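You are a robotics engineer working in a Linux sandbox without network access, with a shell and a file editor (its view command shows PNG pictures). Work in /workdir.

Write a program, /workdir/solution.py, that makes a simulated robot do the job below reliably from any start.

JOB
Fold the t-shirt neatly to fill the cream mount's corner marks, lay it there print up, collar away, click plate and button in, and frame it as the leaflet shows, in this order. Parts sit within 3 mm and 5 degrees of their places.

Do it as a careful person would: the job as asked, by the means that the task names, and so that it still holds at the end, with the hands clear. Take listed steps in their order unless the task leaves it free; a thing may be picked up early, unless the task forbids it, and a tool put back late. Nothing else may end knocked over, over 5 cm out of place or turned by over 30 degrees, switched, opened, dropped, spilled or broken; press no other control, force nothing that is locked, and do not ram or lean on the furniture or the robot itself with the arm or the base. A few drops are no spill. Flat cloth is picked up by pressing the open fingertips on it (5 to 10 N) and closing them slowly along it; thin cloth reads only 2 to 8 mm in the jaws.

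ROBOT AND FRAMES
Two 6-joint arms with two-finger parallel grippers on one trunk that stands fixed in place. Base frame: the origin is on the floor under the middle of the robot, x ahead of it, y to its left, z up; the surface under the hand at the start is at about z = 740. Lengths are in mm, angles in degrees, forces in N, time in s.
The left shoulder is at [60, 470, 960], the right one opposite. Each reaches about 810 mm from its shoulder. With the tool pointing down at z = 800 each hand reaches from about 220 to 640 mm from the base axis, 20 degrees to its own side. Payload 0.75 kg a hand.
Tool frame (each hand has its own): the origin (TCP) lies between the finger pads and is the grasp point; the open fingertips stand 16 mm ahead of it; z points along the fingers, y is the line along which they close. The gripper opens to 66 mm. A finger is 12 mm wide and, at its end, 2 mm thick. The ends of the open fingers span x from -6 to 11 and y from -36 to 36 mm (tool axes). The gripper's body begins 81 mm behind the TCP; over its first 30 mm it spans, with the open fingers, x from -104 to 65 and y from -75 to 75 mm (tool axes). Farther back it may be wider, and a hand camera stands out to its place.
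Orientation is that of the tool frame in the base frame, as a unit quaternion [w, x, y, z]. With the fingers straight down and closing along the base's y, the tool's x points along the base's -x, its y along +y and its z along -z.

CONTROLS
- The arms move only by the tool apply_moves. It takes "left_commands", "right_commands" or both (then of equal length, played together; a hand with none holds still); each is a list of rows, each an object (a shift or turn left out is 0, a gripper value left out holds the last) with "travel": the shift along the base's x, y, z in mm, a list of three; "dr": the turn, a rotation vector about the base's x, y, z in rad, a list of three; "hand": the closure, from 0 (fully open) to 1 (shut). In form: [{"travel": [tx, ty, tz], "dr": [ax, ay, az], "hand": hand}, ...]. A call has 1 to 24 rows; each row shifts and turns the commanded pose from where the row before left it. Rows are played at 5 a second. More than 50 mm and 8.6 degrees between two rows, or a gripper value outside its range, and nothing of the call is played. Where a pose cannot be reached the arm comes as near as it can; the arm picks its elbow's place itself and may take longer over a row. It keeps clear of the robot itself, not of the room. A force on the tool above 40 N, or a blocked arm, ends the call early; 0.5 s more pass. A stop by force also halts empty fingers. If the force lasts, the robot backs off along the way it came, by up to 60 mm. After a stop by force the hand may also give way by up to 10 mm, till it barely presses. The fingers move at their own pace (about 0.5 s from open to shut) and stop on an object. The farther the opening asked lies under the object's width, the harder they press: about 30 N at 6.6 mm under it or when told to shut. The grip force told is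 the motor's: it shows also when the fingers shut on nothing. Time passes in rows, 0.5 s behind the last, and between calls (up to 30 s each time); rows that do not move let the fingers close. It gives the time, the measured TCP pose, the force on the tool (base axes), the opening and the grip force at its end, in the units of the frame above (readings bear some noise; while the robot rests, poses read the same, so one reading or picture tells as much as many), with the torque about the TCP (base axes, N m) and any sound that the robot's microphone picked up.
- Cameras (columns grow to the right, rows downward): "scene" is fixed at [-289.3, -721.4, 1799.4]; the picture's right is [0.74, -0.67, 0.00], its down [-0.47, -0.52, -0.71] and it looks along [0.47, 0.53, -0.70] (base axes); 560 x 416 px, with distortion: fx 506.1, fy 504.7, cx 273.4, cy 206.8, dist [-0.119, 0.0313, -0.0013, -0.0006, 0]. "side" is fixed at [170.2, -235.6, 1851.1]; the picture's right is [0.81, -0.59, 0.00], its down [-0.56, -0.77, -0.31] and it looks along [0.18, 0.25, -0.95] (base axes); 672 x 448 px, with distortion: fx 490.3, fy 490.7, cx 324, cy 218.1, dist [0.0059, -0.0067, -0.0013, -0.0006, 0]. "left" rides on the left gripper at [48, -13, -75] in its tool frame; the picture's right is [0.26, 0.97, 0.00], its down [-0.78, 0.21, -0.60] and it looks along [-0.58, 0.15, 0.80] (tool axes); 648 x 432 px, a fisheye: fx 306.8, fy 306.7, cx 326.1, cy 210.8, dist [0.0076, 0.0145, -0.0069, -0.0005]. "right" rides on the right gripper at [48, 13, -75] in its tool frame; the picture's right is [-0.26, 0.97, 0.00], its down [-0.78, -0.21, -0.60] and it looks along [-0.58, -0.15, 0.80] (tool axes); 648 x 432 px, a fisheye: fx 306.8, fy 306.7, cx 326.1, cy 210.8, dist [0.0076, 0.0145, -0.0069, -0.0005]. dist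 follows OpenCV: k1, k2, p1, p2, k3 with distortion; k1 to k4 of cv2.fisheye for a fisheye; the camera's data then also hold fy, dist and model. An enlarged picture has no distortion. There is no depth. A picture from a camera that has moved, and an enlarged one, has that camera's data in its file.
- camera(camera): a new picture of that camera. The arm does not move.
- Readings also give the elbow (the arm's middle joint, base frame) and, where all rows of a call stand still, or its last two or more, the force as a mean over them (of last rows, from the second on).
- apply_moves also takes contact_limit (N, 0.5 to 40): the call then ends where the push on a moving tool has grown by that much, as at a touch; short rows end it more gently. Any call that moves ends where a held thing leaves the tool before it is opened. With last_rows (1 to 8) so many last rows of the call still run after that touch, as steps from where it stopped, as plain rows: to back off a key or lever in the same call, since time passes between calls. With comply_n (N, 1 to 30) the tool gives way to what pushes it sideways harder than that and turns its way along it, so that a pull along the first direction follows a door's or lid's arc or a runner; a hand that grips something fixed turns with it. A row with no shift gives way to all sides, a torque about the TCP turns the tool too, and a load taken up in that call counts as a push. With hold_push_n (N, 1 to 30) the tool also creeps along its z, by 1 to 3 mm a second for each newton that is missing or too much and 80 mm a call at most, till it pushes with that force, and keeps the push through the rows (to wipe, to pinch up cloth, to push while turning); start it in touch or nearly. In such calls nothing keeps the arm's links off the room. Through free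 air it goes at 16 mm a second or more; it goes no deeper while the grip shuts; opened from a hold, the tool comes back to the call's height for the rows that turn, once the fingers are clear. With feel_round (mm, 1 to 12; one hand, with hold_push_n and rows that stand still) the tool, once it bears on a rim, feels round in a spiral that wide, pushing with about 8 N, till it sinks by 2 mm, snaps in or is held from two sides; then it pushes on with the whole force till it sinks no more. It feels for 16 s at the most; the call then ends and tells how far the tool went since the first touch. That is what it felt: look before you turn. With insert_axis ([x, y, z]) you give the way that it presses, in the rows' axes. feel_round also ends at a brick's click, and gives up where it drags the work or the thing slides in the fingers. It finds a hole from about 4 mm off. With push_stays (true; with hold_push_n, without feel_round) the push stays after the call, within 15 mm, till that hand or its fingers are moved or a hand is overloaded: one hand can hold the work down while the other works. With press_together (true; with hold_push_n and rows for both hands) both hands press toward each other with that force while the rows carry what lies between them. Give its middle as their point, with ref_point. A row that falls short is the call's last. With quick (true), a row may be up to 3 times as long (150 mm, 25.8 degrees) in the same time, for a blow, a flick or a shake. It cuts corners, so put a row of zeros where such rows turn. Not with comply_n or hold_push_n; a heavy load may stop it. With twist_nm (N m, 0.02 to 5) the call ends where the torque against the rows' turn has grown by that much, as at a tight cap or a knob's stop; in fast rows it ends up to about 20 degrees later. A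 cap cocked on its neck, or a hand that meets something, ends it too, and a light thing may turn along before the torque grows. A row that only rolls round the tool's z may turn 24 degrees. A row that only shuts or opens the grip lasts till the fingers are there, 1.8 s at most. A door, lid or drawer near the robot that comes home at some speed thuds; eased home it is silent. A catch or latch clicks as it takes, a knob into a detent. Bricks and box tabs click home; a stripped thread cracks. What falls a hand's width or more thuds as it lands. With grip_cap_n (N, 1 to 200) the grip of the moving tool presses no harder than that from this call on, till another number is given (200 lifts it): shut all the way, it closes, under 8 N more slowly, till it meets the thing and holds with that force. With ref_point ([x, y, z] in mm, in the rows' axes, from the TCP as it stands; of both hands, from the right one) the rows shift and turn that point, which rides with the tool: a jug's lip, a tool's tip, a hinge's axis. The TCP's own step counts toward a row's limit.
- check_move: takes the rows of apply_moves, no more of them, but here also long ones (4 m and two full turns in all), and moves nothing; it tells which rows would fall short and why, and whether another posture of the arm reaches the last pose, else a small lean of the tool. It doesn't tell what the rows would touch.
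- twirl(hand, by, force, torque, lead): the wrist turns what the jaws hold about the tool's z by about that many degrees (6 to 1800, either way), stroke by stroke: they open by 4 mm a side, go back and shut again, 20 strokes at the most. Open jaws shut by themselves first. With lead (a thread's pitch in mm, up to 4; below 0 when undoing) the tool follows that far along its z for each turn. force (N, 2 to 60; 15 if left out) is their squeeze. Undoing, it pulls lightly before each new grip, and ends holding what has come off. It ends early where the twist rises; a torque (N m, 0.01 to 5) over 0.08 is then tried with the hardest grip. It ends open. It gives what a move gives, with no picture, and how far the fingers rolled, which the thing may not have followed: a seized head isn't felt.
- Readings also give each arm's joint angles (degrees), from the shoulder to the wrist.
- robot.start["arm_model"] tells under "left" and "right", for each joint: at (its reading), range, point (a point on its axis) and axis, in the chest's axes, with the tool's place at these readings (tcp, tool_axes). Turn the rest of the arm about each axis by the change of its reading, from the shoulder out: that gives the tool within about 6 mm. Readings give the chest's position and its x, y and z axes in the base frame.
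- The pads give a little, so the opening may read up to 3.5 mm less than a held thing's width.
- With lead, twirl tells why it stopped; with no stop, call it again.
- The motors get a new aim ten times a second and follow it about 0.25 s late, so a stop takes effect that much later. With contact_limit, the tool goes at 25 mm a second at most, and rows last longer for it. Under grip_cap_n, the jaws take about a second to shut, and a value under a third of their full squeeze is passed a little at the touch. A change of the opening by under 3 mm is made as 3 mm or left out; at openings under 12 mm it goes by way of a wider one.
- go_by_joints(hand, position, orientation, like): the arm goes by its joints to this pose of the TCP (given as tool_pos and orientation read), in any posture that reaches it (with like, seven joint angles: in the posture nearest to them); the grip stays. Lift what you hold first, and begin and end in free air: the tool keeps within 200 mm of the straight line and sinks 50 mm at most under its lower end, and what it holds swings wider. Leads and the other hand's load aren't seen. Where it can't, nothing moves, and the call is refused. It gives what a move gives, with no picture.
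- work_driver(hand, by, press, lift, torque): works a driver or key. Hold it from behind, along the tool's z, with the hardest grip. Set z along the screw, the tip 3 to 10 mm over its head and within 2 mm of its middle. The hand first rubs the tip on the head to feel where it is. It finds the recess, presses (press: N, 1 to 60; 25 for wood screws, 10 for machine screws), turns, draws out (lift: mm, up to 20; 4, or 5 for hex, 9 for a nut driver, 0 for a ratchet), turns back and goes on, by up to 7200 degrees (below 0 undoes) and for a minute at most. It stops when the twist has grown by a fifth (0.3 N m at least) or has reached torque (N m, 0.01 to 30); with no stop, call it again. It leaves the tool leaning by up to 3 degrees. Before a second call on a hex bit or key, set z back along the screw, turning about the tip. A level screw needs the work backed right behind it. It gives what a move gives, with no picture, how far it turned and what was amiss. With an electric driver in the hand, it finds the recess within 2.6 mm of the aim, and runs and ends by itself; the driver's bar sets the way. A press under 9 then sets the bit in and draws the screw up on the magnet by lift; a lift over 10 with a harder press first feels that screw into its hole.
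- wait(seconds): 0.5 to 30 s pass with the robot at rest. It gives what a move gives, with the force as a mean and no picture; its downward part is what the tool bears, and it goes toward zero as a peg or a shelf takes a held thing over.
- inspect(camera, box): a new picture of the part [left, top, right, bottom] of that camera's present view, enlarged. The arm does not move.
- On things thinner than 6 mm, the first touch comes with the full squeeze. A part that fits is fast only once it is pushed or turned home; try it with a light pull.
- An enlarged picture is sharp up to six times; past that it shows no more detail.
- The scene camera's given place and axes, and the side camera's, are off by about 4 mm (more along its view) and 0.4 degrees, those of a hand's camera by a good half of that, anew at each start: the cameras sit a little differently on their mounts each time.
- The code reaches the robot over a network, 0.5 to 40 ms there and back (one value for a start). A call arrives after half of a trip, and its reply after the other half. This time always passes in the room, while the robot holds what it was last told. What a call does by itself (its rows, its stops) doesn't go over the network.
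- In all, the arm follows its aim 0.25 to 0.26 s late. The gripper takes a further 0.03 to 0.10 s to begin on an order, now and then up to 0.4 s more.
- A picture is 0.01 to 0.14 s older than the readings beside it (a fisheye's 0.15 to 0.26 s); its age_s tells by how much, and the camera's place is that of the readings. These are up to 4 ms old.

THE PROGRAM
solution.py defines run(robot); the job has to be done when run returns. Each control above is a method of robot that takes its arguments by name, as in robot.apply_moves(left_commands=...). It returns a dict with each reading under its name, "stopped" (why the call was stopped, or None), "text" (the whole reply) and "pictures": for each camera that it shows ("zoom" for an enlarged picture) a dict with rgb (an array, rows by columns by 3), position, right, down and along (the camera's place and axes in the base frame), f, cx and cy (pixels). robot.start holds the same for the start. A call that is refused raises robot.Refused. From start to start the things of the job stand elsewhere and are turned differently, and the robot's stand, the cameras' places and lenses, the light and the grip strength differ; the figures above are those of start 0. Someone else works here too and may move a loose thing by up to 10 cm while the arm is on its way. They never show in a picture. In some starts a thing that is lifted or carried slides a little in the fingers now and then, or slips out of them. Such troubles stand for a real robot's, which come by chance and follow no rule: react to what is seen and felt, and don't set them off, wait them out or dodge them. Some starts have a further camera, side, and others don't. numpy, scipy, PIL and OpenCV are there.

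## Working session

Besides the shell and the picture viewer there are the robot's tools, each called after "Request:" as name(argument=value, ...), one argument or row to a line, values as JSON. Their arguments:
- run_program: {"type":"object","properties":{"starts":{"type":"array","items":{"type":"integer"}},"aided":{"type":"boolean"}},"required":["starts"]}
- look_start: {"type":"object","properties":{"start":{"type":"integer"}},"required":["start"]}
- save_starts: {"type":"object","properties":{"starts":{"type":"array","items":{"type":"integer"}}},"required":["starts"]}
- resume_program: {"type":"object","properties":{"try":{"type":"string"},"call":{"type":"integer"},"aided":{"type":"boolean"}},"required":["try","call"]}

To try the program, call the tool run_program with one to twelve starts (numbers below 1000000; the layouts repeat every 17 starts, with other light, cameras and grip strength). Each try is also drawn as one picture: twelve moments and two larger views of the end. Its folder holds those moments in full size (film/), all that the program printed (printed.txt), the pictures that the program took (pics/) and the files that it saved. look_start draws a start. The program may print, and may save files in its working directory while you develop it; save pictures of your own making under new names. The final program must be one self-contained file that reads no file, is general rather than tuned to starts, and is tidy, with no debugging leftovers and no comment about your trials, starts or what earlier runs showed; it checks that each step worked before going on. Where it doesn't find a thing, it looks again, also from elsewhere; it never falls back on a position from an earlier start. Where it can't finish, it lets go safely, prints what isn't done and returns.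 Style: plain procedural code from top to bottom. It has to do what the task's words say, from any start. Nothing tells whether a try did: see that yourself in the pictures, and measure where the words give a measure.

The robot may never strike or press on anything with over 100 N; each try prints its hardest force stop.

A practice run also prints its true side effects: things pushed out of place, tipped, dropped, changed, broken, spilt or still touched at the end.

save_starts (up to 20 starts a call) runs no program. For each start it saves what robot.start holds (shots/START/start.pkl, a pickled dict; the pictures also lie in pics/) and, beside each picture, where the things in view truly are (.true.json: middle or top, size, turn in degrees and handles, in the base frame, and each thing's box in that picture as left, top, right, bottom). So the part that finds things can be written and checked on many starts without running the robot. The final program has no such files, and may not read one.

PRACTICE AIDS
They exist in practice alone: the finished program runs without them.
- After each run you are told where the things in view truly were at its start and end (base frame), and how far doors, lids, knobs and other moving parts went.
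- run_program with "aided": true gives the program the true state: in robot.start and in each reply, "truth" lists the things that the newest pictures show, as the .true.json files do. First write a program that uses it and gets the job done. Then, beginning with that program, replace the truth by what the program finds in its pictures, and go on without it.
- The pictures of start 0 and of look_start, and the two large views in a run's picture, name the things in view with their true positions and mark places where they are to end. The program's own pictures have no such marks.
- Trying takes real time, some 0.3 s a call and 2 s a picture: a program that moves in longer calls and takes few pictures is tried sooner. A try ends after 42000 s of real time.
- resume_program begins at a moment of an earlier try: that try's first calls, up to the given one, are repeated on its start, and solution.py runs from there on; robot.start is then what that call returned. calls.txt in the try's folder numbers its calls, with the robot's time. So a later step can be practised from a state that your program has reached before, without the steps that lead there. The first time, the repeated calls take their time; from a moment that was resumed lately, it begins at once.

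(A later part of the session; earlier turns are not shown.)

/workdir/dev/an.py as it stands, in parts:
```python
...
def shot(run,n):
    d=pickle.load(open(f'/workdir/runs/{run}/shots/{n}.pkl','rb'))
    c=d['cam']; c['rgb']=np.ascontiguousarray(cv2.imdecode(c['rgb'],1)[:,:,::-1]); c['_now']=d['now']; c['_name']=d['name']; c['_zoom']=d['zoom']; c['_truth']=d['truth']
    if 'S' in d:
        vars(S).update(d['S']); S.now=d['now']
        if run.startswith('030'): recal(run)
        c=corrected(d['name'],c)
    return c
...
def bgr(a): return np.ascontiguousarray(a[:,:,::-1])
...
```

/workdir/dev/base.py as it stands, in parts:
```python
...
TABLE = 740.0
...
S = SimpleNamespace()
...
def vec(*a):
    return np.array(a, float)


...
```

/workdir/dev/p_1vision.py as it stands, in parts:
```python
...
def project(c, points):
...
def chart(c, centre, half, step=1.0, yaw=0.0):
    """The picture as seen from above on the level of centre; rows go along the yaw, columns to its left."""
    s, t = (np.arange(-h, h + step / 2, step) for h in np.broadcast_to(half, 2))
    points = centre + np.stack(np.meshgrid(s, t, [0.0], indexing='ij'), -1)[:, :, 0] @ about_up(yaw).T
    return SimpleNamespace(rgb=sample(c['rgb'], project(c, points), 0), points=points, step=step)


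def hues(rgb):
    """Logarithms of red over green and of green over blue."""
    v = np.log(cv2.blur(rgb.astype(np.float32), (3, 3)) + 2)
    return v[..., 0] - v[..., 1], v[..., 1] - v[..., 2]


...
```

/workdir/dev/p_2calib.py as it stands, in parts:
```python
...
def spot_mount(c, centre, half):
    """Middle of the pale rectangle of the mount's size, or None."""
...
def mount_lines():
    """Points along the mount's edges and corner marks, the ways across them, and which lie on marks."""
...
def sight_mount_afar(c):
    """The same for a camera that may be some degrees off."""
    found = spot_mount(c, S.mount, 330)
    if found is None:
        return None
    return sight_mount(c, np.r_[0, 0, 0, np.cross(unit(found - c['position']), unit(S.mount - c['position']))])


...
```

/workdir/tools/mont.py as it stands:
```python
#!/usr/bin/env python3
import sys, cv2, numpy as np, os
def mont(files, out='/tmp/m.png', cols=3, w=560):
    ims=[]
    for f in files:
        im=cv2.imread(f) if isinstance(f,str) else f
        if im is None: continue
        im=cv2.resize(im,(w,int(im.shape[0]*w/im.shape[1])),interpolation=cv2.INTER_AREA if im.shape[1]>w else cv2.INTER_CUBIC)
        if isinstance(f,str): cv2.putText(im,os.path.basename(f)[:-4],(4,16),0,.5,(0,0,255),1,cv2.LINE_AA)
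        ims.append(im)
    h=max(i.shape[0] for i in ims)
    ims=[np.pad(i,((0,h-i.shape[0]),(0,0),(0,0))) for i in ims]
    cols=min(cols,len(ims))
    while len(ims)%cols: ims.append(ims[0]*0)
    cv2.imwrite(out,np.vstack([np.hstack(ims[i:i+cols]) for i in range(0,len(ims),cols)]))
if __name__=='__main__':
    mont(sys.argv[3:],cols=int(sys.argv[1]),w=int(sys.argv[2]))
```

```bash
cd /workdir; cat dev/p_7fold.py dev/p_8run.py dev/devtools.py dev/an.py
```

```text
# ---------------------------------------------------------------- handling cloth

def level_grip(hand, point, yaw):
    """An attitude near this yaw that reaches a point with both fingertips level."""
    outward = bearing(hand, point)
    for share in np.linspace(0, 1, 7):
        turned = yaw + share * (nearest(outward, yaw) - yaw)
        for lean in range(0, 46 if share == 1 else 21, 2):
            R = attitude(turned, lean * heading(nearest(turned, outward)))
            if spare_reach(hand, point, R) > 12:
                return R
    return R


def holds_cloth(*hands):
    return all(0.8 < gap(h) < 20 for h in hands)


def touching(point, R, opening):
    """Where the fingertips' middle is when their lowest corner rests on a point."""
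    rise = max(3 * R[2, 0], -8.7 * R[2, 0]) + opening / 2 * abs(R[2, 1])
    return point + rise * UP - level(R[:, 0], 0) * (3 - 12 * np.clip(R[2, 0], -0.33, 0.33))


def pinch(spots, opening=30, thickness=3, push=7):
    """Pinches up cloth. spots gives by hand a point on the surface under it, an attitude and the way into the cloth."""
    for attempt in range(3):
        def tips(width, rise, **options):
            return {h: way(touching(point + 4 * attempt * inward, R, width) + rise * UP, R, width, **options)
                    for h, (point, R, inward) in spots.items()}

        move([tips(opening, 30 if attempt else 90), tips(opening, thickness + 12)])
        settle(*spots, within=2.5, degrees=1.5, rounds=2)
        move([tips(opening, thickness / 2, rows=2), tips(opening, thickness / 2, push=push - 1, rows=2),
              tips(0, thickness / 3, push=push, rows=4), tips(0, thickness / 3, push=push - 1, rows=2)])
        say('pinch', [(h, aim_of(h), tip_of(h) - aim_of(h), round(force(h)[2]), gap(h)) for h in spots])
        move([{h: way(tip_of(h) + 16 * UP, rows=2) for h in spots}])
        spots = {h: spot for h, spot in spots.items() if not holds_cloth(h)}
        if not spots:
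            return True
        push += 2
    return False


def release(*hands, opening=30, away=None):
    """Opens the fingers and draws them out of the cloth."""
    away = away or {h: 0 * UP for h in hands}
    move([{h: way() for h in hands}, {h: way(opening=opening) for h in hands},
          {h: way(aim_of(h) + away[h] - 30 * S.aim[h][1][:, 2], speed=100) for h in hands}])


def swing(ends, heights, pointed=0.0, n=8, speed=140, attitudes=None):
    """Carries what the hands hold over to their ends, in arcs that are round or more pointed."""
    starts = {h: S.aim[h] for h in ends}
    legs = []
    for t in np.linspace(0, np.pi, n + 1)[1:]:
        s = (1 - np.cos(t)) / 2
        rise = (1 - pointed) * np.sin(t) + pointed * (1 - abs(2 * s - 1))
        legs.append({h: way(tip + s * (ends[h] - tip) + rise * heights[h] * UP,
                            turn(s * rotvec((attitudes or {}).get(h, R) @ R.T)) @ R, speed=speed) for h, (tip, R) in starts.items()})
    return move(legs)


def draw_heap(heap):
    """Drags the heap by its sleeve tip, off what lies under it and till the left hand can reach its hem corner."""
    shift = next((shift for shift in np.arange(60, 400, 10)[:, None] * heading(100)
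                  if norm((heap.corner + shift - shoulder('left'))[:2]) < 640), 150 * heading(130))
    point = heap.sleeve + heap.R @ vec(-10, -14, 0)
    end = level(point + shift + 40 * unit(shift), TABLE + 14)
    hand = min(HANDS, key=lambda h: max(norm((each - shoulder(h))[:2]) for each in (point, end)))
    if pinch({hand: (point, level_grip(hand, point, nearest(heap.yaw + 45, bearing(hand, point))), heading(heap.yaw - 130))}, 26):
        go(hand, way(end, speed=150))
    release(hand)
    stand_back(hand)


def scooping(point, inward):
    """An attitude of the right hand with its outer finger well below the inner one, so that it gets under an edge."""
    leant = [within_reach('right', point, attitude(angle_of(inward) - 90, side * inward)) for side in range(30, -1, -5)]
    R = next((each for each in leant if spare_reach('right', point, each) > 8 and each[2, 2] < -0.64), leant[-1])
    return next((each for each in (R @ about_up(spin) for spin in range(40)) if each[2, 1] > 0.45), R @ about_up(40))


def take_hem(heap):
    """Takes the hem corner that sticks out of the heap in the left hand, and the one on its top in the right."""
    corner = heap.corner + heap.R @ vec(10, -9, 0)
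    R = level_grip('left', corner, heap.yaw - 65)
    go('left', way(corner + 90 * UP, R, 36))
    if has_moved(heap) or not pinch({'left': (corner, R, heading(heap.yaw - 50))}, 36):
        return False
    go('left', way(corner + 25 * UP + 15 * heading(heap.yaw + 117), attitude(heap.yaw - 60, 38 * heading(heap.yaw - 62))))
    inward = heading(heap.yaw + 73)
    for first, last, z, opening in V['scoops']:
        start, end = (on_shirt(heap, 70.5, -140, z) + inset * inward for inset in (first, last))
        R = scooping(end, inward)
        go('right', way(start + 70 * UP - 20 * inward, R, opening), way(start + 35 * UP))
        settle('right', within=2, degrees=2, rounds=2)
        go('right', way(start, speed=80), way(end), way(opening=0, rows=3), way(rows=2))
        say('scoop', (first, last, z, opening), tip_of('right') - aim_of('right'), gap('right'))
        go('right', way(end + 50 * UP))
        say('hem', gap('left'), gap('right'))
        if holds_cloth('right'):
            break
    return holds_cloth(*HANDS)


def lay_out():
    """Lifts the shirt by its hem corners and lays it toward the robot, so that it lies face down, collar away."""
    def both(x, z, width=122, lean=20, speed=240):
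        return [way(vec(S.edge + x, S.lane + SIDE[h] * width, z), attitude(0, (lean, -SIDE[h] * lean)), speed=speed) for h in HANDS]

    return go_both(both(147, 950, 90), both(177, 1130), both(292, 1100), both(302, 1070), both(217, 950, lean=12),
                   both(127, 840, lean=4), both(27, 765, lean=0), both(12, 752, lean=0, speed=60))


def spread_shirt():
    """Gives the shirt as it lies flat, face down and collar away, with nothing else in its way."""
    for _ in range(3):
        if take_hem(clear_way()):
            break
        release(*HANDS)
        stand_back(*HANDS)
    else:
        raise Stuck('the hem could not be taken')
    say('caught', caught())
    S.watched = fold_zone()
    lay_out()
    release(*HANDS, opening=24)
    stand_back(*HANDS)
    shirt = find_laid()
    if np.percentile(shirt.misses, 90) > 15:
        raise Stuck('the shirt does not lie flat')
    return shirt


def fold_in(shirt, side, grips, inset):
    """Folds the shirt's edge on one side inward. grips tells by hand how far from the hem and from the middle it is taken."""
    yaw, inward = angle_of(shirt.R[:, 0]), -side * shirt.R[:, 1]
    spots, ends, heights = {}, {}, {}
    for h, (s, d) in grips.items():
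        point = on_shirt(shirt, s, side * d)
        spots[h] = (point, level_grip(h, point, yaw - side * 15 * (s > 100)), inward)
        ends[h] = on_shirt(shirt, s + V['ahead'] * (s > 100) - V['back'] * (s < 100), side * (2 * V['fold'] - d + inset), TABLE + V['land_z'])
        heights[h] = V['arc'] * 2 * (d - V['fold'])
    if pinch(spots, V['open']):
        swing(ends, heights, n=6)
    release(*grips, opening=22, away={h: 6 * inward for h in grips})
    stand_back(*grips)
    shirt.line = find_shirt(fold_zone()).line
    say('edges', grips, edges(shirt))


def fold_sides(shirt):
    """Folds each side in, the nearer hand at the sleeve and the other at the hem, then mends what still sticks out."""
    for near, far in (HANDS, HANDS[::-1]):
        side = SIDE[near]
        s, d = hem_corner(shirt, side)
        sleeve, hem = (V['sleeve'], side_edge(shirt, V['sleeve'], side) - V['in']), (s + 14, d - 11)
        if V['two']:
            fold_in(shirt, side, {near: sleeve, far: hem}, 0)
        else:
            fold_in(shirt, side, {near: hem}, 0)
            fold_in(shirt, side, {near: (V['sleeve'], side_edge(shirt, V['sleeve'], side) - V['in'])}, 0)
    for h in 2 * HANDS:
        d, s = max((side_edge(shirt, s, SIDE[h]), s) for s in range(14, 310, 8))
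        if d > V['fold'] + 22:
            fold_in(shirt, SIDE[h], {h: (s, d - 7)}, -10)


def fold_in_half(shirt):
    """Folds the collar end over onto the hem, a shoulder in each hand."""
    spots, ends, attitudes = {}, {}, {}
    offset = {s: (side_edge(shirt, s, 1) - side_edge(shirt, s, -1)) / 2 for s in (20, V['s'])}
    for h in HANDS:
        s, d = V['s'], SIDE[h] * (side_edge(shirt, V['s'], SIDE[h]) - V['inset'])
        point = on_shirt(shirt, s, d)
        outward = bearing(h, point)
        spots[h] = (point, within_reach(h, point - 15 * UP, attitude(outward, 14 * heading(outward))), -shirt.R @ unit(vec(1, SIDE[h], 0)))
        ends[h] = on_shirt(shirt, V['land'] - s, d + SIDE[h] * V['taut'] + offset[20] - offset[V['s']], TABLE + V['low'])
        attitudes[h] = attitude(-SIDE[h] * V['yaw'], (0, -SIDE[h] * V['apart']))
    if pinch(spots, V['shoulder'], 8):
        swing(ends, {h: V['height'] for h in HANDS}, 1, 10, 180, attitudes)
    release(*HANDS, opening=26, away={h: shirt.R @ vec(-6, 4 * SIDE[h], 0) for h in HANDS})
    stand_back(*HANDS)


def fold_shirt():
    shirt = spread_shirt()
    fold_sides(shirt)
    fold_in_half(shirt)
    return find_packet(on_shirt(shirt, 85, 0, TABLE + 9), 0)


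def tow(axle, goal):
    """Waypoints that lead the packet, which trails the hand like a cart, round two bends till it faces the robot."""
    last = V['bend']
    far = goal[0] + last
    first = min(axle[1] - goal[1] - last, far - axle[0])
    return [way(vec(far - radius, y, TABLE + V['tow']) + radius * heading(angle + 90) + V['trail'] * heading(angle),
                attitude(angle + 88), speed=140)
            for radius, y, start in ((first, axle[1] - first, 0), (last, goal[1] + last, -90)) for angle in np.linspace(start, start - 90, 13)]


def tow_to_mount(packet):
    ahead = heading(packet.yaw)
    point = level(packet.middle + (packet.length / 2 - 8) * ahead)
    if pinch({'right': (point, level_grip('right', point, packet.yaw + 90), -ahead)}, 36, 12):
        end = on_mount(8 - packet.length / 2, 0, BOARD + 10)
        go('right', *tow(point - vec(V['trail'], 0, 0), end + vec(V['trail'] + 8, 0, 0)), way(end, attitude(-90), speed=60))
    release('right', opening=36)
    stand_back('right')


def nudge(packet):
    """Slides the packet to the middle of the marks and turns it square, under the spread fingertips."""
    start, end = level(packet.middle, BOARD + 11), on_mount(0, 0, BOARD + 11)
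    R = level_grip('right', start, V['nudge_yaw'])
    go('right', way(start + 70 * UP, R, 66), way(start + 25 * UP))
    settle('right', within=2)
    go('right', way(start, speed=60), way(push=V['nudge'], rows=2),
       way(end, about_up(-packet.yaw) @ R, push=V['nudge'], rows=5), way(push=V['nudge'], rows=2))
    say('nudged', tip_of('right') - aim_of('right'))
    go('right', way(end + 50 * UP, speed=100))
    stand_back('right')


def lay_on_mount(packet):
    S.watched = S.mount
    tow_to_mount(packet)
    for _ in range(3):
        packet = find_packet(on_mount(0, 0, BOARD + 9), 0)
        say('laid', laid())
        if norm((packet.middle - S.mount)[:2]) < 4 and abs(packet.yaw) < 2:
            break
        if norm((packet.middle - S.mount)[:2]) > 50:
            raise Stuck('the shirt did not get to the mount')
        if _ < 2:
            nudge(packet)


def clear_way():
    """Moves frame, plate and button from where the shirt is to be folded. Gives the heap, ready to be taken."""
    S.edge, S.lane = max(S.mount[0] - 225, 255), np.clip(0, S.mount[1] + 240, S.mount[1] + 420)
    for _ in range(5):
        frame = find_frame()
        if frame.top[1] - abs(frame.R[1, :2]) @ FRAME > S.lane + 175:
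            break
        shift_frame(frame, vec(S.mount[0] - 30, min(S.lane + 330, S.mount[1] + 715), 0))
    else:
        raise Stuck('the frame could not be moved out of the way')
    for _ in range(4):
        parked, heap = all([park_part(name) for name in HOLES]), find_heap()
        if parked and norm((heap.corner - shoulder('left'))[:2]) < 665:
            return heap
        draw_heap(heap)
    raise Stuck('plate or button was not found')


# ---------------------------------------------------------------- the job

def let_go():
    """Sets down whatever the hands still hold and takes them out of the way."""
    for h in HANDS:
        if S.opening[h] == 0 and gap(h) > 0.8:
            go(h, way(level(aim_of(h), TABLE + 10), speed=100), contact_limit=8)
        go(h, way(opening=max(gap(h) + 12, 30), rows=3))
    stand_back(*HANDS)


def run(given):
    begin(given)
    to_do = ['fold the shirt', 'lay it on the mount', 'click the plate in', 'click the button in', 'set the frame']
    try:
        calibrate()
        packet = fold_shirt()
        to_do.pop(0)
        lay_on_mount(packet)
        to_do.pop(0)
        for name in ('plate', 'button'):
            click_in(name)
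            to_do.pop(0)
        set_frame()
        print('Done.')
    except (Stuck, robot.Refused) as trouble:
        print('Not done: %s (%s).' % (', '.join(to_do), trouble))
        let_go()


# ---- development harness
import pickle, time, os, sys, glob, copy, json
class Logged:
    def __init__(s, r, n=0):
        s.r, s.n, s.start, s.Refused = r, n, r.start, r.Refused
        s.t0 = time.time(); s.pending = False
        s.log = open('log.txt', 'w')
    def flush(s):
        if s.pending:
            os.makedirs('state', exist_ok=True)
            pickle.dump({**vars(S), **s.after}, open('state/%d.pkl' % s.n, 'wb'))
    def __getattr__(s, name):
        f = getattr(s.r, name)
        def call(**k):
            s.flush()
            t = time.time(); rep = f(**k); s.n += 1; s.pending = True
            s.after = copy.deepcopy({k: getattr(S, k) for k in ('sent', 'aim', 'opening', 'sense', 'reading', 'push')})
            s.after['_fix'] = [(h, not rep['stopped']) for h in HANDS if h + '_commands' in k]
            o = {a: (len(b) if a.endswith('commands') else b) for a, b in k.items()}
            line = '#%d %s %s real %.1f/%.0f' % (s.n, name, o, time.time() - t, time.time() - s.t0)
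            if 'time_s' in rep:
                line += ' t=%.1f' % rep['time_s']
                for h in HANDS:
                    if h + '_commands' in k or name == 'wait':
                        S.now.update({a: b for a, b in rep.items() if a != 'pictures'}); line += ' | %s %s e%s F%s g%.1f' % (h[0], tip_of(h).round().astype(int).tolist(), (tip_of(h) - aim_of(h)).round(1).tolist(), [round(f) for f in rep[h + '_contact_force']], rep[h + '_finger_gap'])
                extra = [l for l in rep['text'].split('\n') if not l.startswith(('time_s', 'left_', 'right_', 'chest')) and 'joints allow' not in l and not l.startswith('stops so far') or 'stopped' in l]
                line += ' ' + str(extra) if extra else ''
            if rep.get('stopped'): line += ' STOP ' + str(rep['stopped'])
            s.log.write(line + '\n'); s.log.flush()
            os.makedirs('shots', exist_ok=True)
            for c, p in rep.get('pictures', {}).items():
                q = dict(p); q['rgb'] = cv2.imencode('.jpg', p['rgb'][:, :, ::-1], [cv2.IMWRITE_JPEG_QUALITY, 97])[1]
                pickle.dump({'cam': q, 'name': k.get('camera'), 'zoom': c == 'zoom', 'now': {a: b for a, b in S.now.items() if a not in ('text', 'arm_model')}, 'truth': rep.get('truth'), 'S': {a: b for a, b in vars(S).items() if a not in ('now', 'truth')}}, open('shots/%d.pkl' % s.n, 'wb'))
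            if name == 'inspect':
                fr = sys._getframe(1); names = []
                while fr: names.append(fr.f_code.co_name); fr = fr.f_back
                tag = next(n for n in names if n not in ('enlarged', 'view', 'find_shirt', 'close_look', 'lying_frame', 'sight_frame') and n[0] != '<')
                if tag not in ('look_for', 'calibrate', 'snap'): keep(tag.replace('_', '') + ('' if k['camera'] != 'scene' else '2'), rep['pictures']['zoom'])
            if rep.get('truth'): S.truth = {**getattr(S, 'truth', {}), **{t['name'].split()[-1]: t for t in rep['truth']}}
            return rep
        return call
def say(*a):
    robot.log.write(' '.join(str(x) for x in a) + '\n'); robot.log.flush()
def dev_begin(r, run=None, call=0, state=None):
    global robot
    np.set_printoptions(precision=1, suppress=True, linewidth=200)
    if run is None:
        begin(Logged(r))
    else:
        robot = Logged(r, call)
        vars(S).update(pickle.load(open('/workdir/runs/%s/state/%d.pkl' % (run, state or call), 'rb')))
        vars(S).setdefault('clicks', 0); vars(S).setdefault('watched', S.mount)
        for h, keep_aim in vars(S).pop('_fix'): take_stand(h, keep_aim)
    if r.start.get('truth'): S.truth = {**getattr(S, 'truth', {}), **{t['name'].split()[-1]: t for t in r.start['truth']}}
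def keep(name, c):
    cv2.imwrite('v_%03d_%s.png' % (robot.n, name), c['rgb'][:, :, ::-1]); return c
def snap(name, centre=(460, 30, 745), half=230, cam=None):
    return keep(name, view(cam or fixed_cameras()[0], vec(*centre), half))
def shirt():
    t = S.truth['t-shirt']; say('shirt', {k: t.get(k) for k in ('centre', 'own_corners', 'neck', 'lies_open', 'top_z')}); return t
def edges(shirt): return [[round(side_edge(shirt, s, side)) for s in (15, 100, 180, 255, 310)] for side in (1, -1)]
def caught():
    snap('held', aim_of('right'), 150)
    if not hasattr(S, 'truth'): return
    own = vec(*S.truth['t-shirt']['own_corners']); return own[0] - tip_of('right'), own[3] - tip_of('right'), own[1] - tip_of('left')
def laid():
    snap('oblique', S.mount, 140, fixed_cameras()[-1])
    if not hasattr(S, 'truth'): return
    t = S.truth['t-shirt']; return (vec(*t['corners']) - S.mount)[:, :2].round().tolist(), vec(*t['neck']) - S.mount, t['top_z']
def main(r, *steps):
    try:
        for step in steps: step()
        say('FINISHED')
    except Stuck as e: say('STUCK', e); print('STUCK', e)
    except Exception:
        import traceback; say('CRASH', traceback.format_exc()); print('CRASH')
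def rigid(): main(robot, lambda: click_in('plate'), lambda: click_in('button'), set_frame)
def start_no(): return int(os.getcwd().split('start')[-1].split('_')[0])
def run_no(): return int(os.path.basename(os.getcwd()).split('_')[0])
def layout_truth():
    th = {}
    for f in glob.glob('/workdir/shots/%d/pics/*.true.json' % (start_no() % 17)):
        for t in json.load(open(f))['things']: th[t['name'].split()[-1]] = t
    S.truth = {**th, **getattr(S, 'truth', {})}
def done(): robot.flush()
def angles(hand, p, R):
    e, w, spare = posture(hand, p, R); az = bearing(hand, w); o = heading(az)
    up = np.degrees(np.arctan2((e - shoulder(hand)) @ o, (e - shoulder(hand))[2])); fore = np.arctan2((w - e) @ o, (w - e)[2])
    roll, pitch, spin = Rotation.from_matrix((about_up(az) @ turn([0, fore, 0])).T @ R).as_euler('ZYZ', degrees=True)
    return vec(az, up - ELBOW_SET, np.degrees(fore) - up + ELBOW_SET, roll, pitch, spin, spare)
def body_points(tip, R, opening):
    op = opening / 2; P = []
    for lo, hi in (((-25, -77, -100), (25, 77, -65)), ((-110, -27, -135), (-45, 27, -92)), ((42, -25, -92), (67, 25, -68)), ((-35, -35, -230), (35, 35, -100)), ((-27, -op - 26, -62), (27, op + 26, -50)), ((-6, -op - 2, 14), (8, op + 2, 16))):
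        P.append(np.stack(np.meshgrid(*[np.linspace(a, b, max(2, int((b - a) / 14) + 1)) for a, b in zip(lo, hi)]), -1).reshape(-1, 3))
    return np.vstack(P) @ R.T + tip - TIP * R[:, 2]
_plan = plan
def plan(legs):
    from scipy.spatial import cKDTree
    steps = _plan(legs); worst = 999; told = set()
    for i, st in enumerate(steps):
        for h, (tip, R, g, _) in st.items():
            q = angles(h, tip - TIP * R[:, 2], R)
            if h not in told and not (q[6] > -1 and 12 < q[4] < 125 and abs(q[5]) < 173 and abs(q[3]) < 100 and q[2] < 172): say('UNREACHABLE', h, i, tip, q); told.add(h)
        both = [(st.get(h) or (*S.aim[h], S.opening[h]))[:3] for h in HANDS]
        if norm(both[0][0] - both[1][0]) < 330:
            d = cKDTree(body_points(*both[0])).query(body_points(*both[1]))[0].min()
            if d < worst: worst, k = d, i
    if worst < 22: say('CLOSE', round(worst), 'row', k)
    return steps
import sys, pickle, glob, os, json, numpy as np, cv2
sys.path[:0]=['/workdir/dev','/workdir/tools']
np.set_printoptions(precision=1, suppress=True, linewidth=200)
from mont import mont
for f in ['/workdir/dev/base.py']+sorted(glob.glob('/workdir/dev/p_*.py')): exec(compile(open(f).read(),f,'exec'))
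def shot(run,n):
    d=pickle.load(open(f'/workdir/runs/{run}/shots/{n}.pkl','rb'))
    c=d['cam']; c['rgb']=np.ascontiguousarray(cv2.imdecode(c['rgb'],1)[:,:,::-1]); c['_now']=d['now']; c['_name']=d['name']; c['_zoom']=d['zoom']; c['_truth']=d['truth']
    if 'S' in d:
        vars(S).update(d['S']); S.now=d['now']
        if run.startswith('030'): recal(run)
        c=corrected(d['name'],c)
    return c
def ortho_(c,x0,x1,y0,y1,z,res=1.0):
    X,Y=np.meshgrid(np.arange(x1,x0,-res),np.arange(y1,y0,-res),indexing='ij')
    uv=project(c,np.stack([X,Y,X*0+z],-1)).astype(np.float32)
    return cv2.remap(c['rgb'],uv[...,0],uv[...,1],cv2.INTER_LINEAR)
def bgr(a): return np.ascontiguousarray(a[:,:,::-1])
def truth_of(s):
    th={}
    for f in glob.glob(f'/workdir/shots/{s%17}/pics/*.true.json'):
        for t in json.load(open(f))['things']: th[t['name'].split()[-1]]=t
    return th
def say(*a): print(*a)
def edges(shirt): return [[round(side_edge(shirt, s, side)) for s in (15, 100, 180, 255, 310)] for side in (1, -1)]
def grid(im,x1,y1,res,step=50,col=(255,0,0)):
    im=im.copy()
    for x in range(int(x1//step)*step,int(x1-im.shape[0]*res),-step):
        r=int((x1-x)/res); cv2.line(im,(0,r),(8,r),col,1); cv2.putText(im,str(x),(9,r+4),0,.35,col,1)
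    for y in range(int(y1//step)*step,int(y1-im.shape[1]*res),-step):
        c=int((y1-y)/res); cv2.line(im,(c,im.shape[0]-8),(c,im.shape[0]),col,1); cv2.putText(im,str(y),(c-10,im.shape[0]-11),0,.35,col,1)
    return im
def named(run,pat):
    return [int(os.path.basename(f).split('_')[1]) for f in sorted(glob.glob(f'/workdir/runs/{run}/v_*{pat}*.png'))]
def runs_of(n): return [os.path.basename(d) for d in sorted(glob.glob('/workdir/runs/%03d_*'%n),key=lambda d:int(d.split('start')[1]))]

def recal(run):
    s,S.mount=pickle.load(open(f'/workdir/runs/{run}/sight.pkl','rb')); S.arm_error={h:np.zeros(9) for h in HANDS}; S.lens_error={}; S.sent={}; S.aim={}; S.push={}; S.reading={}; S.sense={h:np.zeros(6) for h in HANDS}
    solve_errors([(n,int(p is not None),np.c_[E,np.eye(len(x),3)*(p is not None)] if n in HANDS else E,x-(0 if len(x)==6 else vec(0,0,1.2)),C) for n,p,E,x,C in s])
def named_shot(run,pat): return shot(run,named(run,pat)[0])
def named(run,pat):
    return [int(os.path.basename(f).split('_')[1].split('.')[0]) for f in sorted(glob.glob(f'/workdir/runs/{run}/v_*_{pat}.png'))]
def plan_view(c,x0,x1,y0,y1,res,z=745,label=''):
    im=cv2.resize(bgr(ortho_(c,x0,x1,y0,y1,z,res/2)),None,fx=.5,fy=.5,interpolation=cv2.INTER_AREA)
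    im=grid(im,x1,y1,res,200 if res>2.5 else 100 if res>1 else 50); cv2.putText(im,label,(40,14),0,.45,(0,0,255),1,cv2.LINE_AA); return im
def angles(hand, p, R):
    e, w, spare = posture(hand, p, R); az = bearing(hand, w); o = heading(az)
    up = np.degrees(np.arctan2((e - shoulder(hand)) @ o, (e - shoulder(hand))[2])); fore = np.arctan2((w - e) @ o, (w - e)[2])
    roll, pitch, spin = Rotation.from_matrix((about_up(az) @ turn([0, fore, 0])).T @ R).as_euler('ZYZ', degrees=True)
    return vec(az, up - ELBOW_SET, np.degrees(fore) - up + ELBOW_SET, roll, pitch, spin)
COL=[(200,0,0),(0,0,220),(0,150,0),(200,0,200),(0,160,200),(200,160,0),(0,0,0),(120,120,120),(90,0,120),(0,90,255),(120,60,0),(0,200,120)]
def scatter(x,y,c,xr=None,yr=None,title='',w=260,h=220):
    xr=xr or (min(x),max(x)+1e-9); yr=yr or (min(y),max(y)+1e-9); im=np.full((h,w,3),255,np.uint8)
    X=lambda v:int(5+(v-xr[0])/(xr[1]-xr[0])*(w-10)); Y=lambda v:int(h-5-(v-yr[0])/(yr[1]-yr[0])*(h-10))
    for v in np.arange(np.ceil(yr[0]),yr[1]+.01,max(1,round((yr[1]-yr[0])/6))): cv2.line(im,(0,Y(v)),(w,Y(v)),(220,220,220)); cv2.putText(im,'%g'%v,(0,Y(v)),0,.3,(0,0,0))
    cv2.line(im,(X(0),0),(X(0),h),(220,220,220))
    for a,b,k in zip(x,y,c): cv2.circle(im,(X(a),Y(b)),1,COL[int(k)%12],-1)
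    cv2.putText(im,'%s x %.0f..%.0f'%(title,*xr),(25,12),0,.4,(0,0,0)); cv2.rectangle(im,(0,0),(w-1,h-1),(0,0,0)); return im
```

View /workdir/start0/pics/000_side.png

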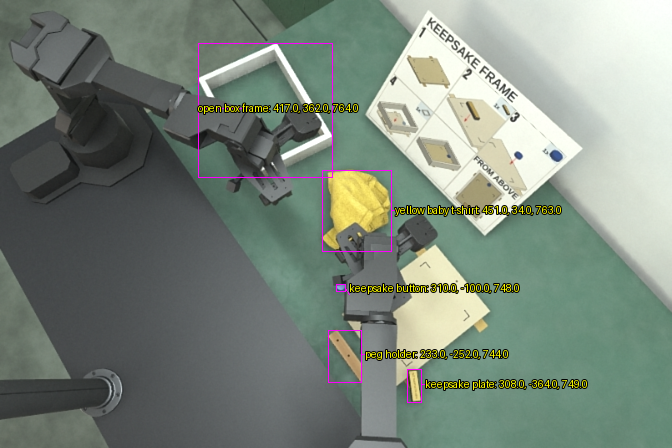

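```bash
cd /workdir; ls runs | tail -30; cat tools/v tools/o tools/g tools/l tools/b; ls runs/045_start297 | head -80; nproc
```

```text
038_start272
038_start273
038_start274
038_start275
038_start276
038_start278
038_start279
038_start281
038_start284
038_start285
038_start286
038_start287
039_start287
040_start287
041_start287
042_start287
043_start287
044_start287
045_start289
045_start290
045_start291
045_start292
045_start293
045_start294
045_start297
045_start298
045_start301
045_start302
045_start303
045_start304
#!/usr/bin/env python3
# tools/v RUN PATTERN[,PATTERN] [cols] [width] [starts]: montage of a batch's v_ pictures
import sys,glob,cv2
sys.path.insert(0,'/workdir/tools')
from mont import mont
a=sys.argv[1:]+[None]*4
ims=[]
for run in a[0].split(','):
  for d in sorted(glob.glob('/workdir/runs/%03d_*'%int(run)),key=lambda d:int(d.split('start')[1])):
    s=d.split('start')[1]
    if a[4] and s not in a[4].split(','): continue
    fs=sorted({f for p in a[1].split(',') for f in glob.glob(d+'/v_*_%s.png'%p)})
    for f in fs:
        im=cv2.imread(f); w=int(a[3] or 400); im=cv2.resize(im,(w,int(im.shape[0]*w/im.shape[1])),interpolation=cv2.INTER_AREA)
        cv2.putText(im,s+' '+f.split('/v_')[1][:-4],(3,14),0,.45,(0,0,255),1,cv2.LINE_AA); ims.append(im)
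mont(ims,cols=int(a[2] or 4),w=int(a[3] or 400))
#!/usr/bin/env python3
# tools/o RUN PATTERNS x0,x1,y0,y1 cols res [starts]: top-down montage; 'm' prefix = relative to the mount, 'z' = relative to fold zone
exec(open('/workdir/dev/an.py').read())
a=sys.argv[1:]+[None]*4; rel=a[2][0] if a[2][0] in 'mz' else ''; box=np.array(list(map(float,a[2].lstrip('mz').split(',')))); res=float(a[4]); ims=[]
for n in a[0].split(','):
  for run in runs_of(int(n)):
    s=run.split('start')[1]
    if a[5] and s not in a[5].split(','): continue
    for f in sorted({f for p in a[1].split(',') for f in glob.glob(f'/workdir/runs/{run}/v_*_{p}.png')}):
        k=os.path.basename(f)[:-4].split('_'); c=shot(run,int(k[1]))
        o=np.repeat({'':vec(0,0),'m':S.mount[:2],'z':vec(getattr(S,'edge',0),getattr(S,'lane',0))}[rel],2)
        ims.append(plan_view(c,*(box+o),res,755,s+' '+k[1]+k[2]))
mont(ims,cols=int(a[3]),w=ims[0].shape[1])
#!/bin/bash
# tools/g RUN regex [start]: matching log lines
for d in /workdir/runs/$(printf %03d $1)_start${3:-*}; do echo "== $(basename $d)"; grep -E "$2" $d/log.txt | sed -E "s/apply_moves//; s/_commands//g; s/'//g; s/array//g; s/ +/ /g; s/real [^ ]*//; s/\(the readings are from after the stop\)//; s/; the commanded pose is now the measured one//g; s/ STOP .*/ STOP/; s/([0-9]\.[0-9])[0-9]+/\1/g" | cut -c1-${W:-170}; tail -n 4 $d/printed.txt; done
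#!/bin/bash
# tools/l RUN [start]: condensed log
for n in $(echo $1 | tr , ' '); do for d in /workdir/runs/$(printf %03d $n)_start${2:-*}; do echo "== $(basename $d)"; sed -E "s/apply_moves//; s/_commands//g; s/'//g; s/\{camera: (\w+), box[^}]*\}/\1/; s/array//g; s/ +/ /g; s/\(the readings are from after the stop\)//; s/; the commanded pose is now the measured one//g; s/ STOP .*/ STOP/" $d/log.txt | grep -v "${3:-^shirt}" | cut -c1-${W:-230}; tail -n 8 $d/printed.txt; done; done
#!/bin/bash
# usage: tools/b exp.py  (experiment on stdin if no file)
cd /workdir
cat dev/base.py $(ls dev/p_*.py 2>/dev/null) dev/devtools.py > solution.py
cat >> solution.py
python3 -m py_compile solution.py && date
calls.txt
film
film.png
log.txt
pics
printed.txt
shots
solution.py
state
v_022_findframe.png
v_025_findframe.png
v_028_takeframe.png
v_034_findframe.png
v_054_sightpart.png
v_069_sightpart.png
v_072_sightpart.png
v_088_sightpart.png
v_091_sightpart.png
v_108_sightpart.png
2
```

```bash
cd /workdir; W=200 tools/l 45 297 | sed -n 36,125p | cut -c1-190
```

```text
#33 camera {camera: side} real 1.4/125
#34 inspect side real 1.6/127
#35 inspect side real 1.0/128
#36 inspect side real 0.9/129
#37 inspect side real 0.8/130
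#38 inspect scene real 0.8/131
#39 inspect scene real 1.2/132
#40 inspect scene real 0.7/133
#41 {right: 6} real 3.5/136 t=49.0 | r [380, -653, 977] e[1.0, 2.4, -2.6] F[-8, 4, -3] g66.0
#42 camera {camera: right} real 3.8/140
#43 {right: 8} real 4.3/144 t=51.2 | r [376, -322, 981] e[-0.5, -0.0, 1.1] F[-8, -3, -3] g66.0
#44 camera {camera: right} real 2.4/147
#45 {right: 10} real 5.2/152 t=54.0 | r [170, -642, 1040] e[-0.2, -2.4, 0.1] F[-1, 5, -4] g66.0
#46 inspect side real 1.2/153
#47 inspect side real 1.1/154
#48 inspect side real 0.9/155
#49 inspect side real 0.8/156
#50 {right: 1} real 1.3/157 t=55.0 | r [169, -639, 1038] e[-0.7, 0.6, -1.6] F[4, -5, 3] g66.0
#51 {right: 13} real 6.9/164 t=59.0 | r [315, -127, 817] e[1.5, 0.9, -1.4] F[-2, -5, 1] g39.0
#52 {right: 1} real 1.8/166 t=59.7 | r [314, -128, 817] e[-0.0, -0.0, -1.2] F[6, 6, -5] g39.0
#53 camera {camera: right} real 3.8/170
#54 inspect right real 2.0/172
part button [-140.5 381.7 9.6] [0. 0.] 53.5
#55 {right: 2} real 2.2/174 t=60.9 | r [318, -122, 770] e[-2.2, -1.0, 1.9] F[-6, -7, 3] g39.0
#56 {right: 1} real 2.0/176 t=61.6 | r [321, -121, 768] e[1.4, -0.1, -0.5] F[-6, -6, 3] g39.0
#57 {right: 2} real 2.8/179 t=62.6 | r [322, -120, 752] e[0.6, -1.2, -0.4] F[-5, -6, 2] g39.0
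#58 {right: 1} real 1.9/181 t=63.3 | r [322, -118, 752] e[0.1, 0.3, -1.0] F[-6, -7, 4] g0.0
#59 {right: 3} real 2.9/184 t=64.5 | r [324, -119, 811] e[2.3, -0.4, -2.0] F[2, -1, -5] g44.7
#60 {right: 15} real 9.7/194 t=68.3 | r [169, -641, 1044] e[-1.5, -0.5, 3.7] F[-1, 4, -5] g44.7
#61 inspect side real 0.7/195
#62 inspect side real 0.8/195
#63 inspect side real 0.9/196
#64 inspect side real 0.8/197
#65 {right: 1} real 1.9/199 t=69.3 | r [169, -640, 1039] e[-0.5, 0.4, -1.3] F[-1, -1, 4] g44.7
#66 {right: 13} real 8.7/208 t=72.5 | r [281, -121, 817] e[0.8, -0.9, -1.2] F[-4, -6, 2] g41.7
#67 {right: 1} real 2.3/210 t=73.2 | r [283, -117, 818] e[2.4, 2.4, -0.4] F[4, 5, -3] g41.7
#68 camera {camera: right} real 1.2/211
#69 inspect right real 2.6/214
#70 {right: 3} real 3.8/218 t=74.8 | r [262, -69, 818] e[-2.0, -1.8, 0.4] F[-4, -10, 1] g41.7
#71 camera {camera: right} real 1.2/219
#72 inspect right real 1.3/221
part button [-165.4 385.5 9.3] [0. 0.] 57.8
#73 {right: 3} real 3.1/224 t=76.2 | r [298, -115, 770] e[2.9, 2.4, 2.2] F[-2, -2, 4] g37.6
#74 {right: 1} real 1.8/226 t=76.9 | r [295, -121, 765] e[-0.2, -3.6, -3.2] F[4, 2, 1] g37.6
#75 {right: 1} real 2.2/228 t=77.6 | r [294, -117, 767] e[-1.1, 0.2, -0.9] F[-1, -2, -5] g37.6
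#76 {right: 2} real 2.5/230 t=78.6 | r [296, -114, 754] e[-0.9, 0.4, 1.5] F[-4, -7, 5] g37.6
#77 {right: 1} real 3.7/234 t=79.8 | r [298, -112, 755] e[1.5, 2.8, 2.5] F[-3, -4, 6] g8.8
#78 {right: 3} real 2.5/236 t=81.0 | r [297, -118, 808] e[-0.2, -3.3, -4.6] F[0, 0, -5] g44.9
#79 {right: 15} real 26.5/263 t=84.6 | r [170, -641, 1042] e[0.1, -0.8, 2.1] F[-1, 4, -5] g44.9
#80 inspect side real 1.1/264
#81 inspect side real 0.9/265
#82 inspect side real 0.7/266
#83 inspect side real 1.0/267
#84 {right: 1} real 1.6/268 t=85.6 | r [170, -640, 1040] e[0.2, 0.2, -0.3] F[-1, -1, 3] g44.9
#85 {right: 13} real 7.4/276 t=89.3 | r [294, -121, 816] e[0.1, 0.2, -1.7] F[-5, -7, 1] g38.9
#86 {right: 1} real 1.8/277 t=90.0 | r [295, -121, 817] e[1.2, 0.1, -1.4] F[6, 7, -3] g38.9
#87 camera {camera: right} real 1.5/279
#88 inspect right real 1.4/280
#89 {right: 3} real 2.9/284 t=91.6 | r [277, -69, 819] e[-1.0, -0.2, 0.6] F[-4, -9, 1] g38.9
#90 camera {camera: right} real 1.0/285
#91 inspect right real 1.2/286
part button [-161.3 389. 8.1] [0. 0.] 56.2
#92 {right: 3} real 3.4/290 t=93.2 | r [302, -110, 770] e[2.6, 3.5, 3.6] F[-2, -1, 3] g38.9
#93 {right: 1} real 1.5/291 t=94.0 | r [297, -117, 763] e[-2.3, -3.3, -3.4] F[0, 2, 3] g38.9
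#94 {right: 1} real 1.6/293 t=94.7 | r [300, -113, 766] e[1.0, 0.3, -1.1] F[-2, -4, -3] g38.9
#95 {right: 2} real 1.8/295 t=95.6 | r [301, -113, 752] e[0.1, -1.6, 0.7] F[-5, -6, 3] g38.9
#96 {right: 1} real 1.6/296 t=96.4 | r [301, -113, 750] e[0.4, -1.2, -0.8] F[-4, -6, 4] g38.9
#97 {right: 1} real 3.1/299 t=97.6 | r [302, -111, 751] e[0.9, 0.6, -0.1] F[-4, -7, 3] g16.2
#98 {right: 3} real 2.8/302 t=98.8 | r [301, -112, 809] e[-0.3, -0.3, -2.1] F[0, -1, -6] g45.1
#99 {right: 15} real 7.1/309 t=102.4 | r [170, -640, 1042] e[-0.3, 0.1, 2.4] F[-2, 4, -5] g45.1
#100 inspect side real 1.1/310
#101 inspect side real 0.9/311
#102 inspect side real 0.8/312
#103 inspect side real 0.8/313
#104 {right: 1} real 1.7/315 t=103.4 | r [169, -640, 1039] e[-0.7, -0.5, -0.9] F[0, -1, 5] g45.1
#105 {right: 13} real 8.4/323 t=107.0 | r [302, -122, 818] e[0.2, 0.0, -0.2] F[-5, -8, 2] g39.1
#106 {right: 1} real 1.7/325 t=107.8 | r [303, -122, 817] e[0.9, -0.6, -1.3] F[5, 5, -1] g39.1
#107 camera {camera: right} real 1.4/326
#108 inspect right real 1.8/328
part button [-151.9 390.1 5.2] [0. 0.] 55.2
#109 {right: 2} real 3.2/332 t=109.4 | r [308, -113, 765] e[-0.3, -0.3, 1.5] F[-5, -7, 3] g39.1
#110 {right: 2} real 2.0/334 t=110.4 | r [311, -110, 747] e[0.8, 0.5, -0.7] F[-4, -7, 4] g39.1
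#111 {right: 1} real 1.9/336 t=111.1 | r [311, -109, 747] e[1.2, 1.1, -0.8] F[3, 2, 1] g15.9
#112 {right: 3} real 2.8/338 t=112.2 | r [309, -113, 807] e[-0.8, -2.3, -1.4] F[2, -1, -5] g44.9
#113 {right: 15} real 8.1/347 t=116.0 | r [170, -640, 1041] e[0.0, 0.2, 0.7] F[-1, 5, -6] g44.9
#114 {left: 3} real 2.4/349 t=117.2 | l [170, 642, 1042] e[-0.1, 1.9, 2.5] F[-1, -2, 0] g37.8
#115 {right: 3} real 3.1/352 t=118.5 | r [170, -640, 1041] e[0.4, -0.4, 1.1] F[-3, 1, -3] g56.9
#116 {left: 2, right: 2} real 2.0/354 t=119.5 | l [170, 639, 1037] e[-0.4, -1.0, -3.4] F[2, 6, 3] g37.8 | r [170, -639, 1039] e[0.1, 1.1, -1.1] F[2, 0, 5] g56.9
FINISHED
Not done: fold the shirt, lay it on the mount, click the plate in, click the button in, set the frame (the button could not be put aside).
```

```bash
cd /workdir; W=200 tools/l 45 303 | cut -c1-190; ls runs/045_start303/shots runs/045_start303/pics | head -40
```

```text
== 045_start303
{scoops: [(8, 14, 766, 38), (12, 16, 761, 42), (14, 20, 757, 44)], open: 24, two: False, sleeve: 240, ahead: 0, back: 4, fold: 72, land_z: 18, arc: 0.36, s: 314, inset: 9, shoulder: 20, land
#1 {left: 14, right: 14} real 6.5/7 t=3.4 | l [168, 640, 1039] e[-1.5, 0.4, -0.8] F[-2, -6, -4] g65.9 | r [170, -641, 1040] e[0.2, -0.7, 0.3] F[-1, 5, -4] g65.9
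#2 camera {camera: side} real 1.1/8
#3 inspect side real 0.8/8
#4 inspect scene real 0.7/9
#5 {right: 10} real 5.7/15 t=6.2 | r [407, -391, 919] e[0.7, 0.9, -0.7] F[-7, -3, -1] g65.9
#6 camera {camera: right} real 2.0/17
#7 {right: 11} real 5.8/23 t=9.0 | r [536, -504, 930] e[-0.2, -1.6, -0.1] F[-12, 2, -1] g65.9
#8 camera {camera: right} real 1.5/24
#9 {right: 19} real 7.5/32 t=13.4 | r [419, -158, 959] e[-0.6, 2.0, -0.7] F[-9, -8, -2] g65.9
#10 camera {camera: right} real 1.6/33
#11 {right: 9} real 3.8/37 t=15.8 | r [405, -394, 989] e[-0.8, -1.7, -1.1] F[10, 3, 2] g65.9
#12 camera {camera: right} real 2.0/39
#13 {right: 11} real 4.3/44 t=18.7 | r [537, -502, 1001] e[1.1, 0.2, 1.3] F[-9, 2, -3] g65.9
#14 camera {camera: right} real 1.9/45
#15 {right: 19} real 7.5/53 t=23.1 | r [419, -159, 1031] e[-1.3, 1.0, 0.5] F[-8, -8, -5] g65.9
#16 camera {camera: right} real 1.2/54
#17 {left: 3} real 1.8/56 t=24.3 | l [169, 640, 1041] e[-1.0, 0.5, 0.7] F[-4, -4, -5] g65.9
#18 {right: 3} real 2.1/58 t=25.5 | r [421, -160, 1030] e[1.4, -0.1, 0.1] F[-10, -9, -4] g65.9
#19 {left: 13, right: 13} real 4.7/63 t=28.7 | l [171, 640, 1040] e[1.2, 0.3, -0.3] F[-1, 2, 3] g65.9 | r [169, -640, 1040] e[-0.9, 0.5, 0.2] F[-1, 4, -5] g65.9
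FINISHED
Not done: fold the shirt, lay it on the mount, click the plate in, click the button in, set the frame (the right hand could not be calibrated on the mount).
runs/045_start303/pics:
000_left.json
000_left.png
000_right.json
000_right.png
000_scene.json
000_scene.png
000_side.json
000_side.png
002_side.json
002_side.png
003_zoom.json
003_zoom.png
004_zoom.json
004_zoom.png
007_right.json
007_right.png
009_right.json
009_right.png
012_right.json
012_right.png
014_right.json
014_right.png
017_right.json
017_right.png
019_right.json
019_right.png

runs/045_start303/shots:
10.pkl
12.pkl
14.pkl
16.pkl
2.pkl
3.pkl
4.pkl
6.pkl
8.pkl
```

```bash
cd /workdir; cat > /tmp/a.py <<'E'
exec(open('/workdir/dev/an.py').read())
ims=[]
for n in (6,8,10,12,14,16):
    c=shot('045_start303',n); im=bgr(c['rgb'])
    pts,_,_=mount_lines()
    for u in project(c,pts): cv2.circle(im,(int(u[0]),int(u[1])),1,(0,0,255),-1)
    f=spot_mount(c,S.mount,330); print(n,S.mount,f, sight_mount_afar(c) is not None)
    ims.append(im)
mont(ims,cols=3,w=540)
E
python3 /tmp/a.py
```

```text
6 [ 556. -392.  749.] None False
8 [ 556. -392.  749.] None False
10 [ 556. -392.  749.] None False
12 [ 556. -392.  749.] None False
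14 [ 556. -392.  749.] None False
16 [ 556. -392.  749.] None False
```

View /tmp/m.png

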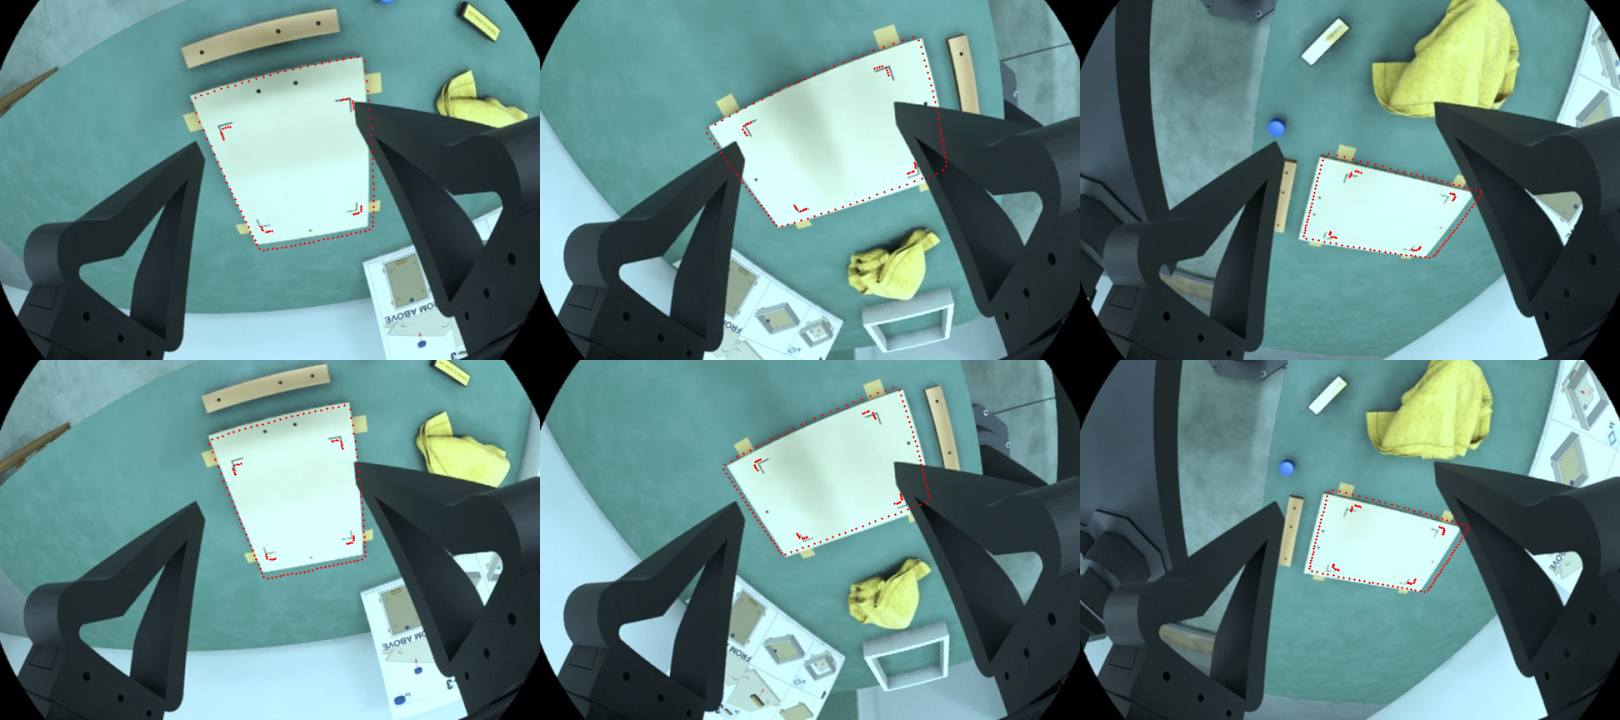

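```bash
cd /workdir; cat > /tmp/a.py <<'E'
exec(open('/workdir/dev/an.py').read())
np.set_printoptions(precision=2)
def table_hue(c):
    m=chart(c,vec(450,0,TABLE),(200,450),4.0)
    red,warm=hues(m.rgb); ok=(m.rgb[...,1]>50)&(m.rgb.max(-1)<240)
    g=ok&(warm-red>0.15)&(red<-0.03)
    return np.median(red[g]),np.median(warm[g]),np.median(m.rgb[...,1][g]),g.sum()
rows=[]
import itertools
for d in sorted(glob.glob('/workdir/runs/0[34]*_start*'))+sorted(glob.glob('/workdir/shots/*')):
    for name in ('side','scene','left','right'):
        f=d+'/pics/000_%s.png'%name
        if not os.path.exists(f): continue
        c=json.load(open(f[:-4]+'.json')); c={k:(np.array(v) if isinstance(v,list) else v) for k,v in c.items()}
        c['rgb']=bgr(cv2.imread(f))
        if 'position' not in c: print(c.keys()); break
        rows.append((os.path.basename(d),name,*table_hue(c)))
pickle.dump(rows,open('/tmp/rows.pkl','wb'))
for name in ('side','scene','left','right'):
    a=np.array([r[2:] for r in rows if r[1]==name]); print(name,len(a)); print(np.nanpercentile(a,[0,2,10,50,90,98,100],axis=0).T)
print([r for r in rows if '303' in r[0]])
print(sorted(set(r[0] for r in rows)-set(r[0] for r in rows if r[1]=='side')))
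E
python3 /tmp/a.py
```

```text
side 115
[[   -0.28    -0.27    -0.25    -0.2     -0.16    -0.15    -0.13]
 [    0.08     0.09     0.11     0.15     0.19     0.22     0.22]
 [   79.      93.12   106.     125.     141.6    148.44   156.  ]
 [ 7840.   10451.12 11321.8  12769.   15266.   16343.36 17286.  ]]
scene 115
[[   -0.28    -0.28    -0.25    -0.21    -0.16    -0.13    -0.12]
 [    0.07     0.09     0.11     0.16     0.2      0.23     0.25]
 [   81.      91.56   106.4    121.     141.6    171.12   198.  ]
 [ 9487.    9611.48 10922.4  13267.   15390.6  15962.   15962.  ]]
left 115
[[   -0.29    -0.27    -0.25    -0.2     -0.16    -0.13    -0.13]
 [    0.08     0.09     0.11     0.15     0.21     0.22     0.23]
 [   99.     111.56   127.4    142.     161.6    176.     183.  ]
 [ 1874.    1874.    7734.8   9950.   11569.6  12593.56 13046.  ]]
right 115
[[   -0.44    -0.27    -0.25    -0.2     -0.15    -0.13    -0.12]
 [   -0.       0.06     0.11     0.16     0.2      0.2      0.23]
 [  104.     108.56   126.     144.     169.     178.88   195.  ]
 [ 1839.    3563.24  4971.8   8412.   10837.   12020.28 13678.  ]]
[('045_start303', 'side', np.float32(-0.23901701), np.float32(0.117043495), np.float64(99.0), np.int64(14118)), ('045_start303', 'scene', np.float32(-0.2754867), np.float32(0.10823965), np.float64(113.0), np.int64(15464)), ('045_start303', 'left', np.float32(-0.2913704), np.float32(0.086233854), np.float64(134.0), np.int64(13046)), ('045_start303', 'right', np.float32(-0.43503666), np.float32(-0.004347801), np.float64(169.0), np.int64(13678))]
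[]
```

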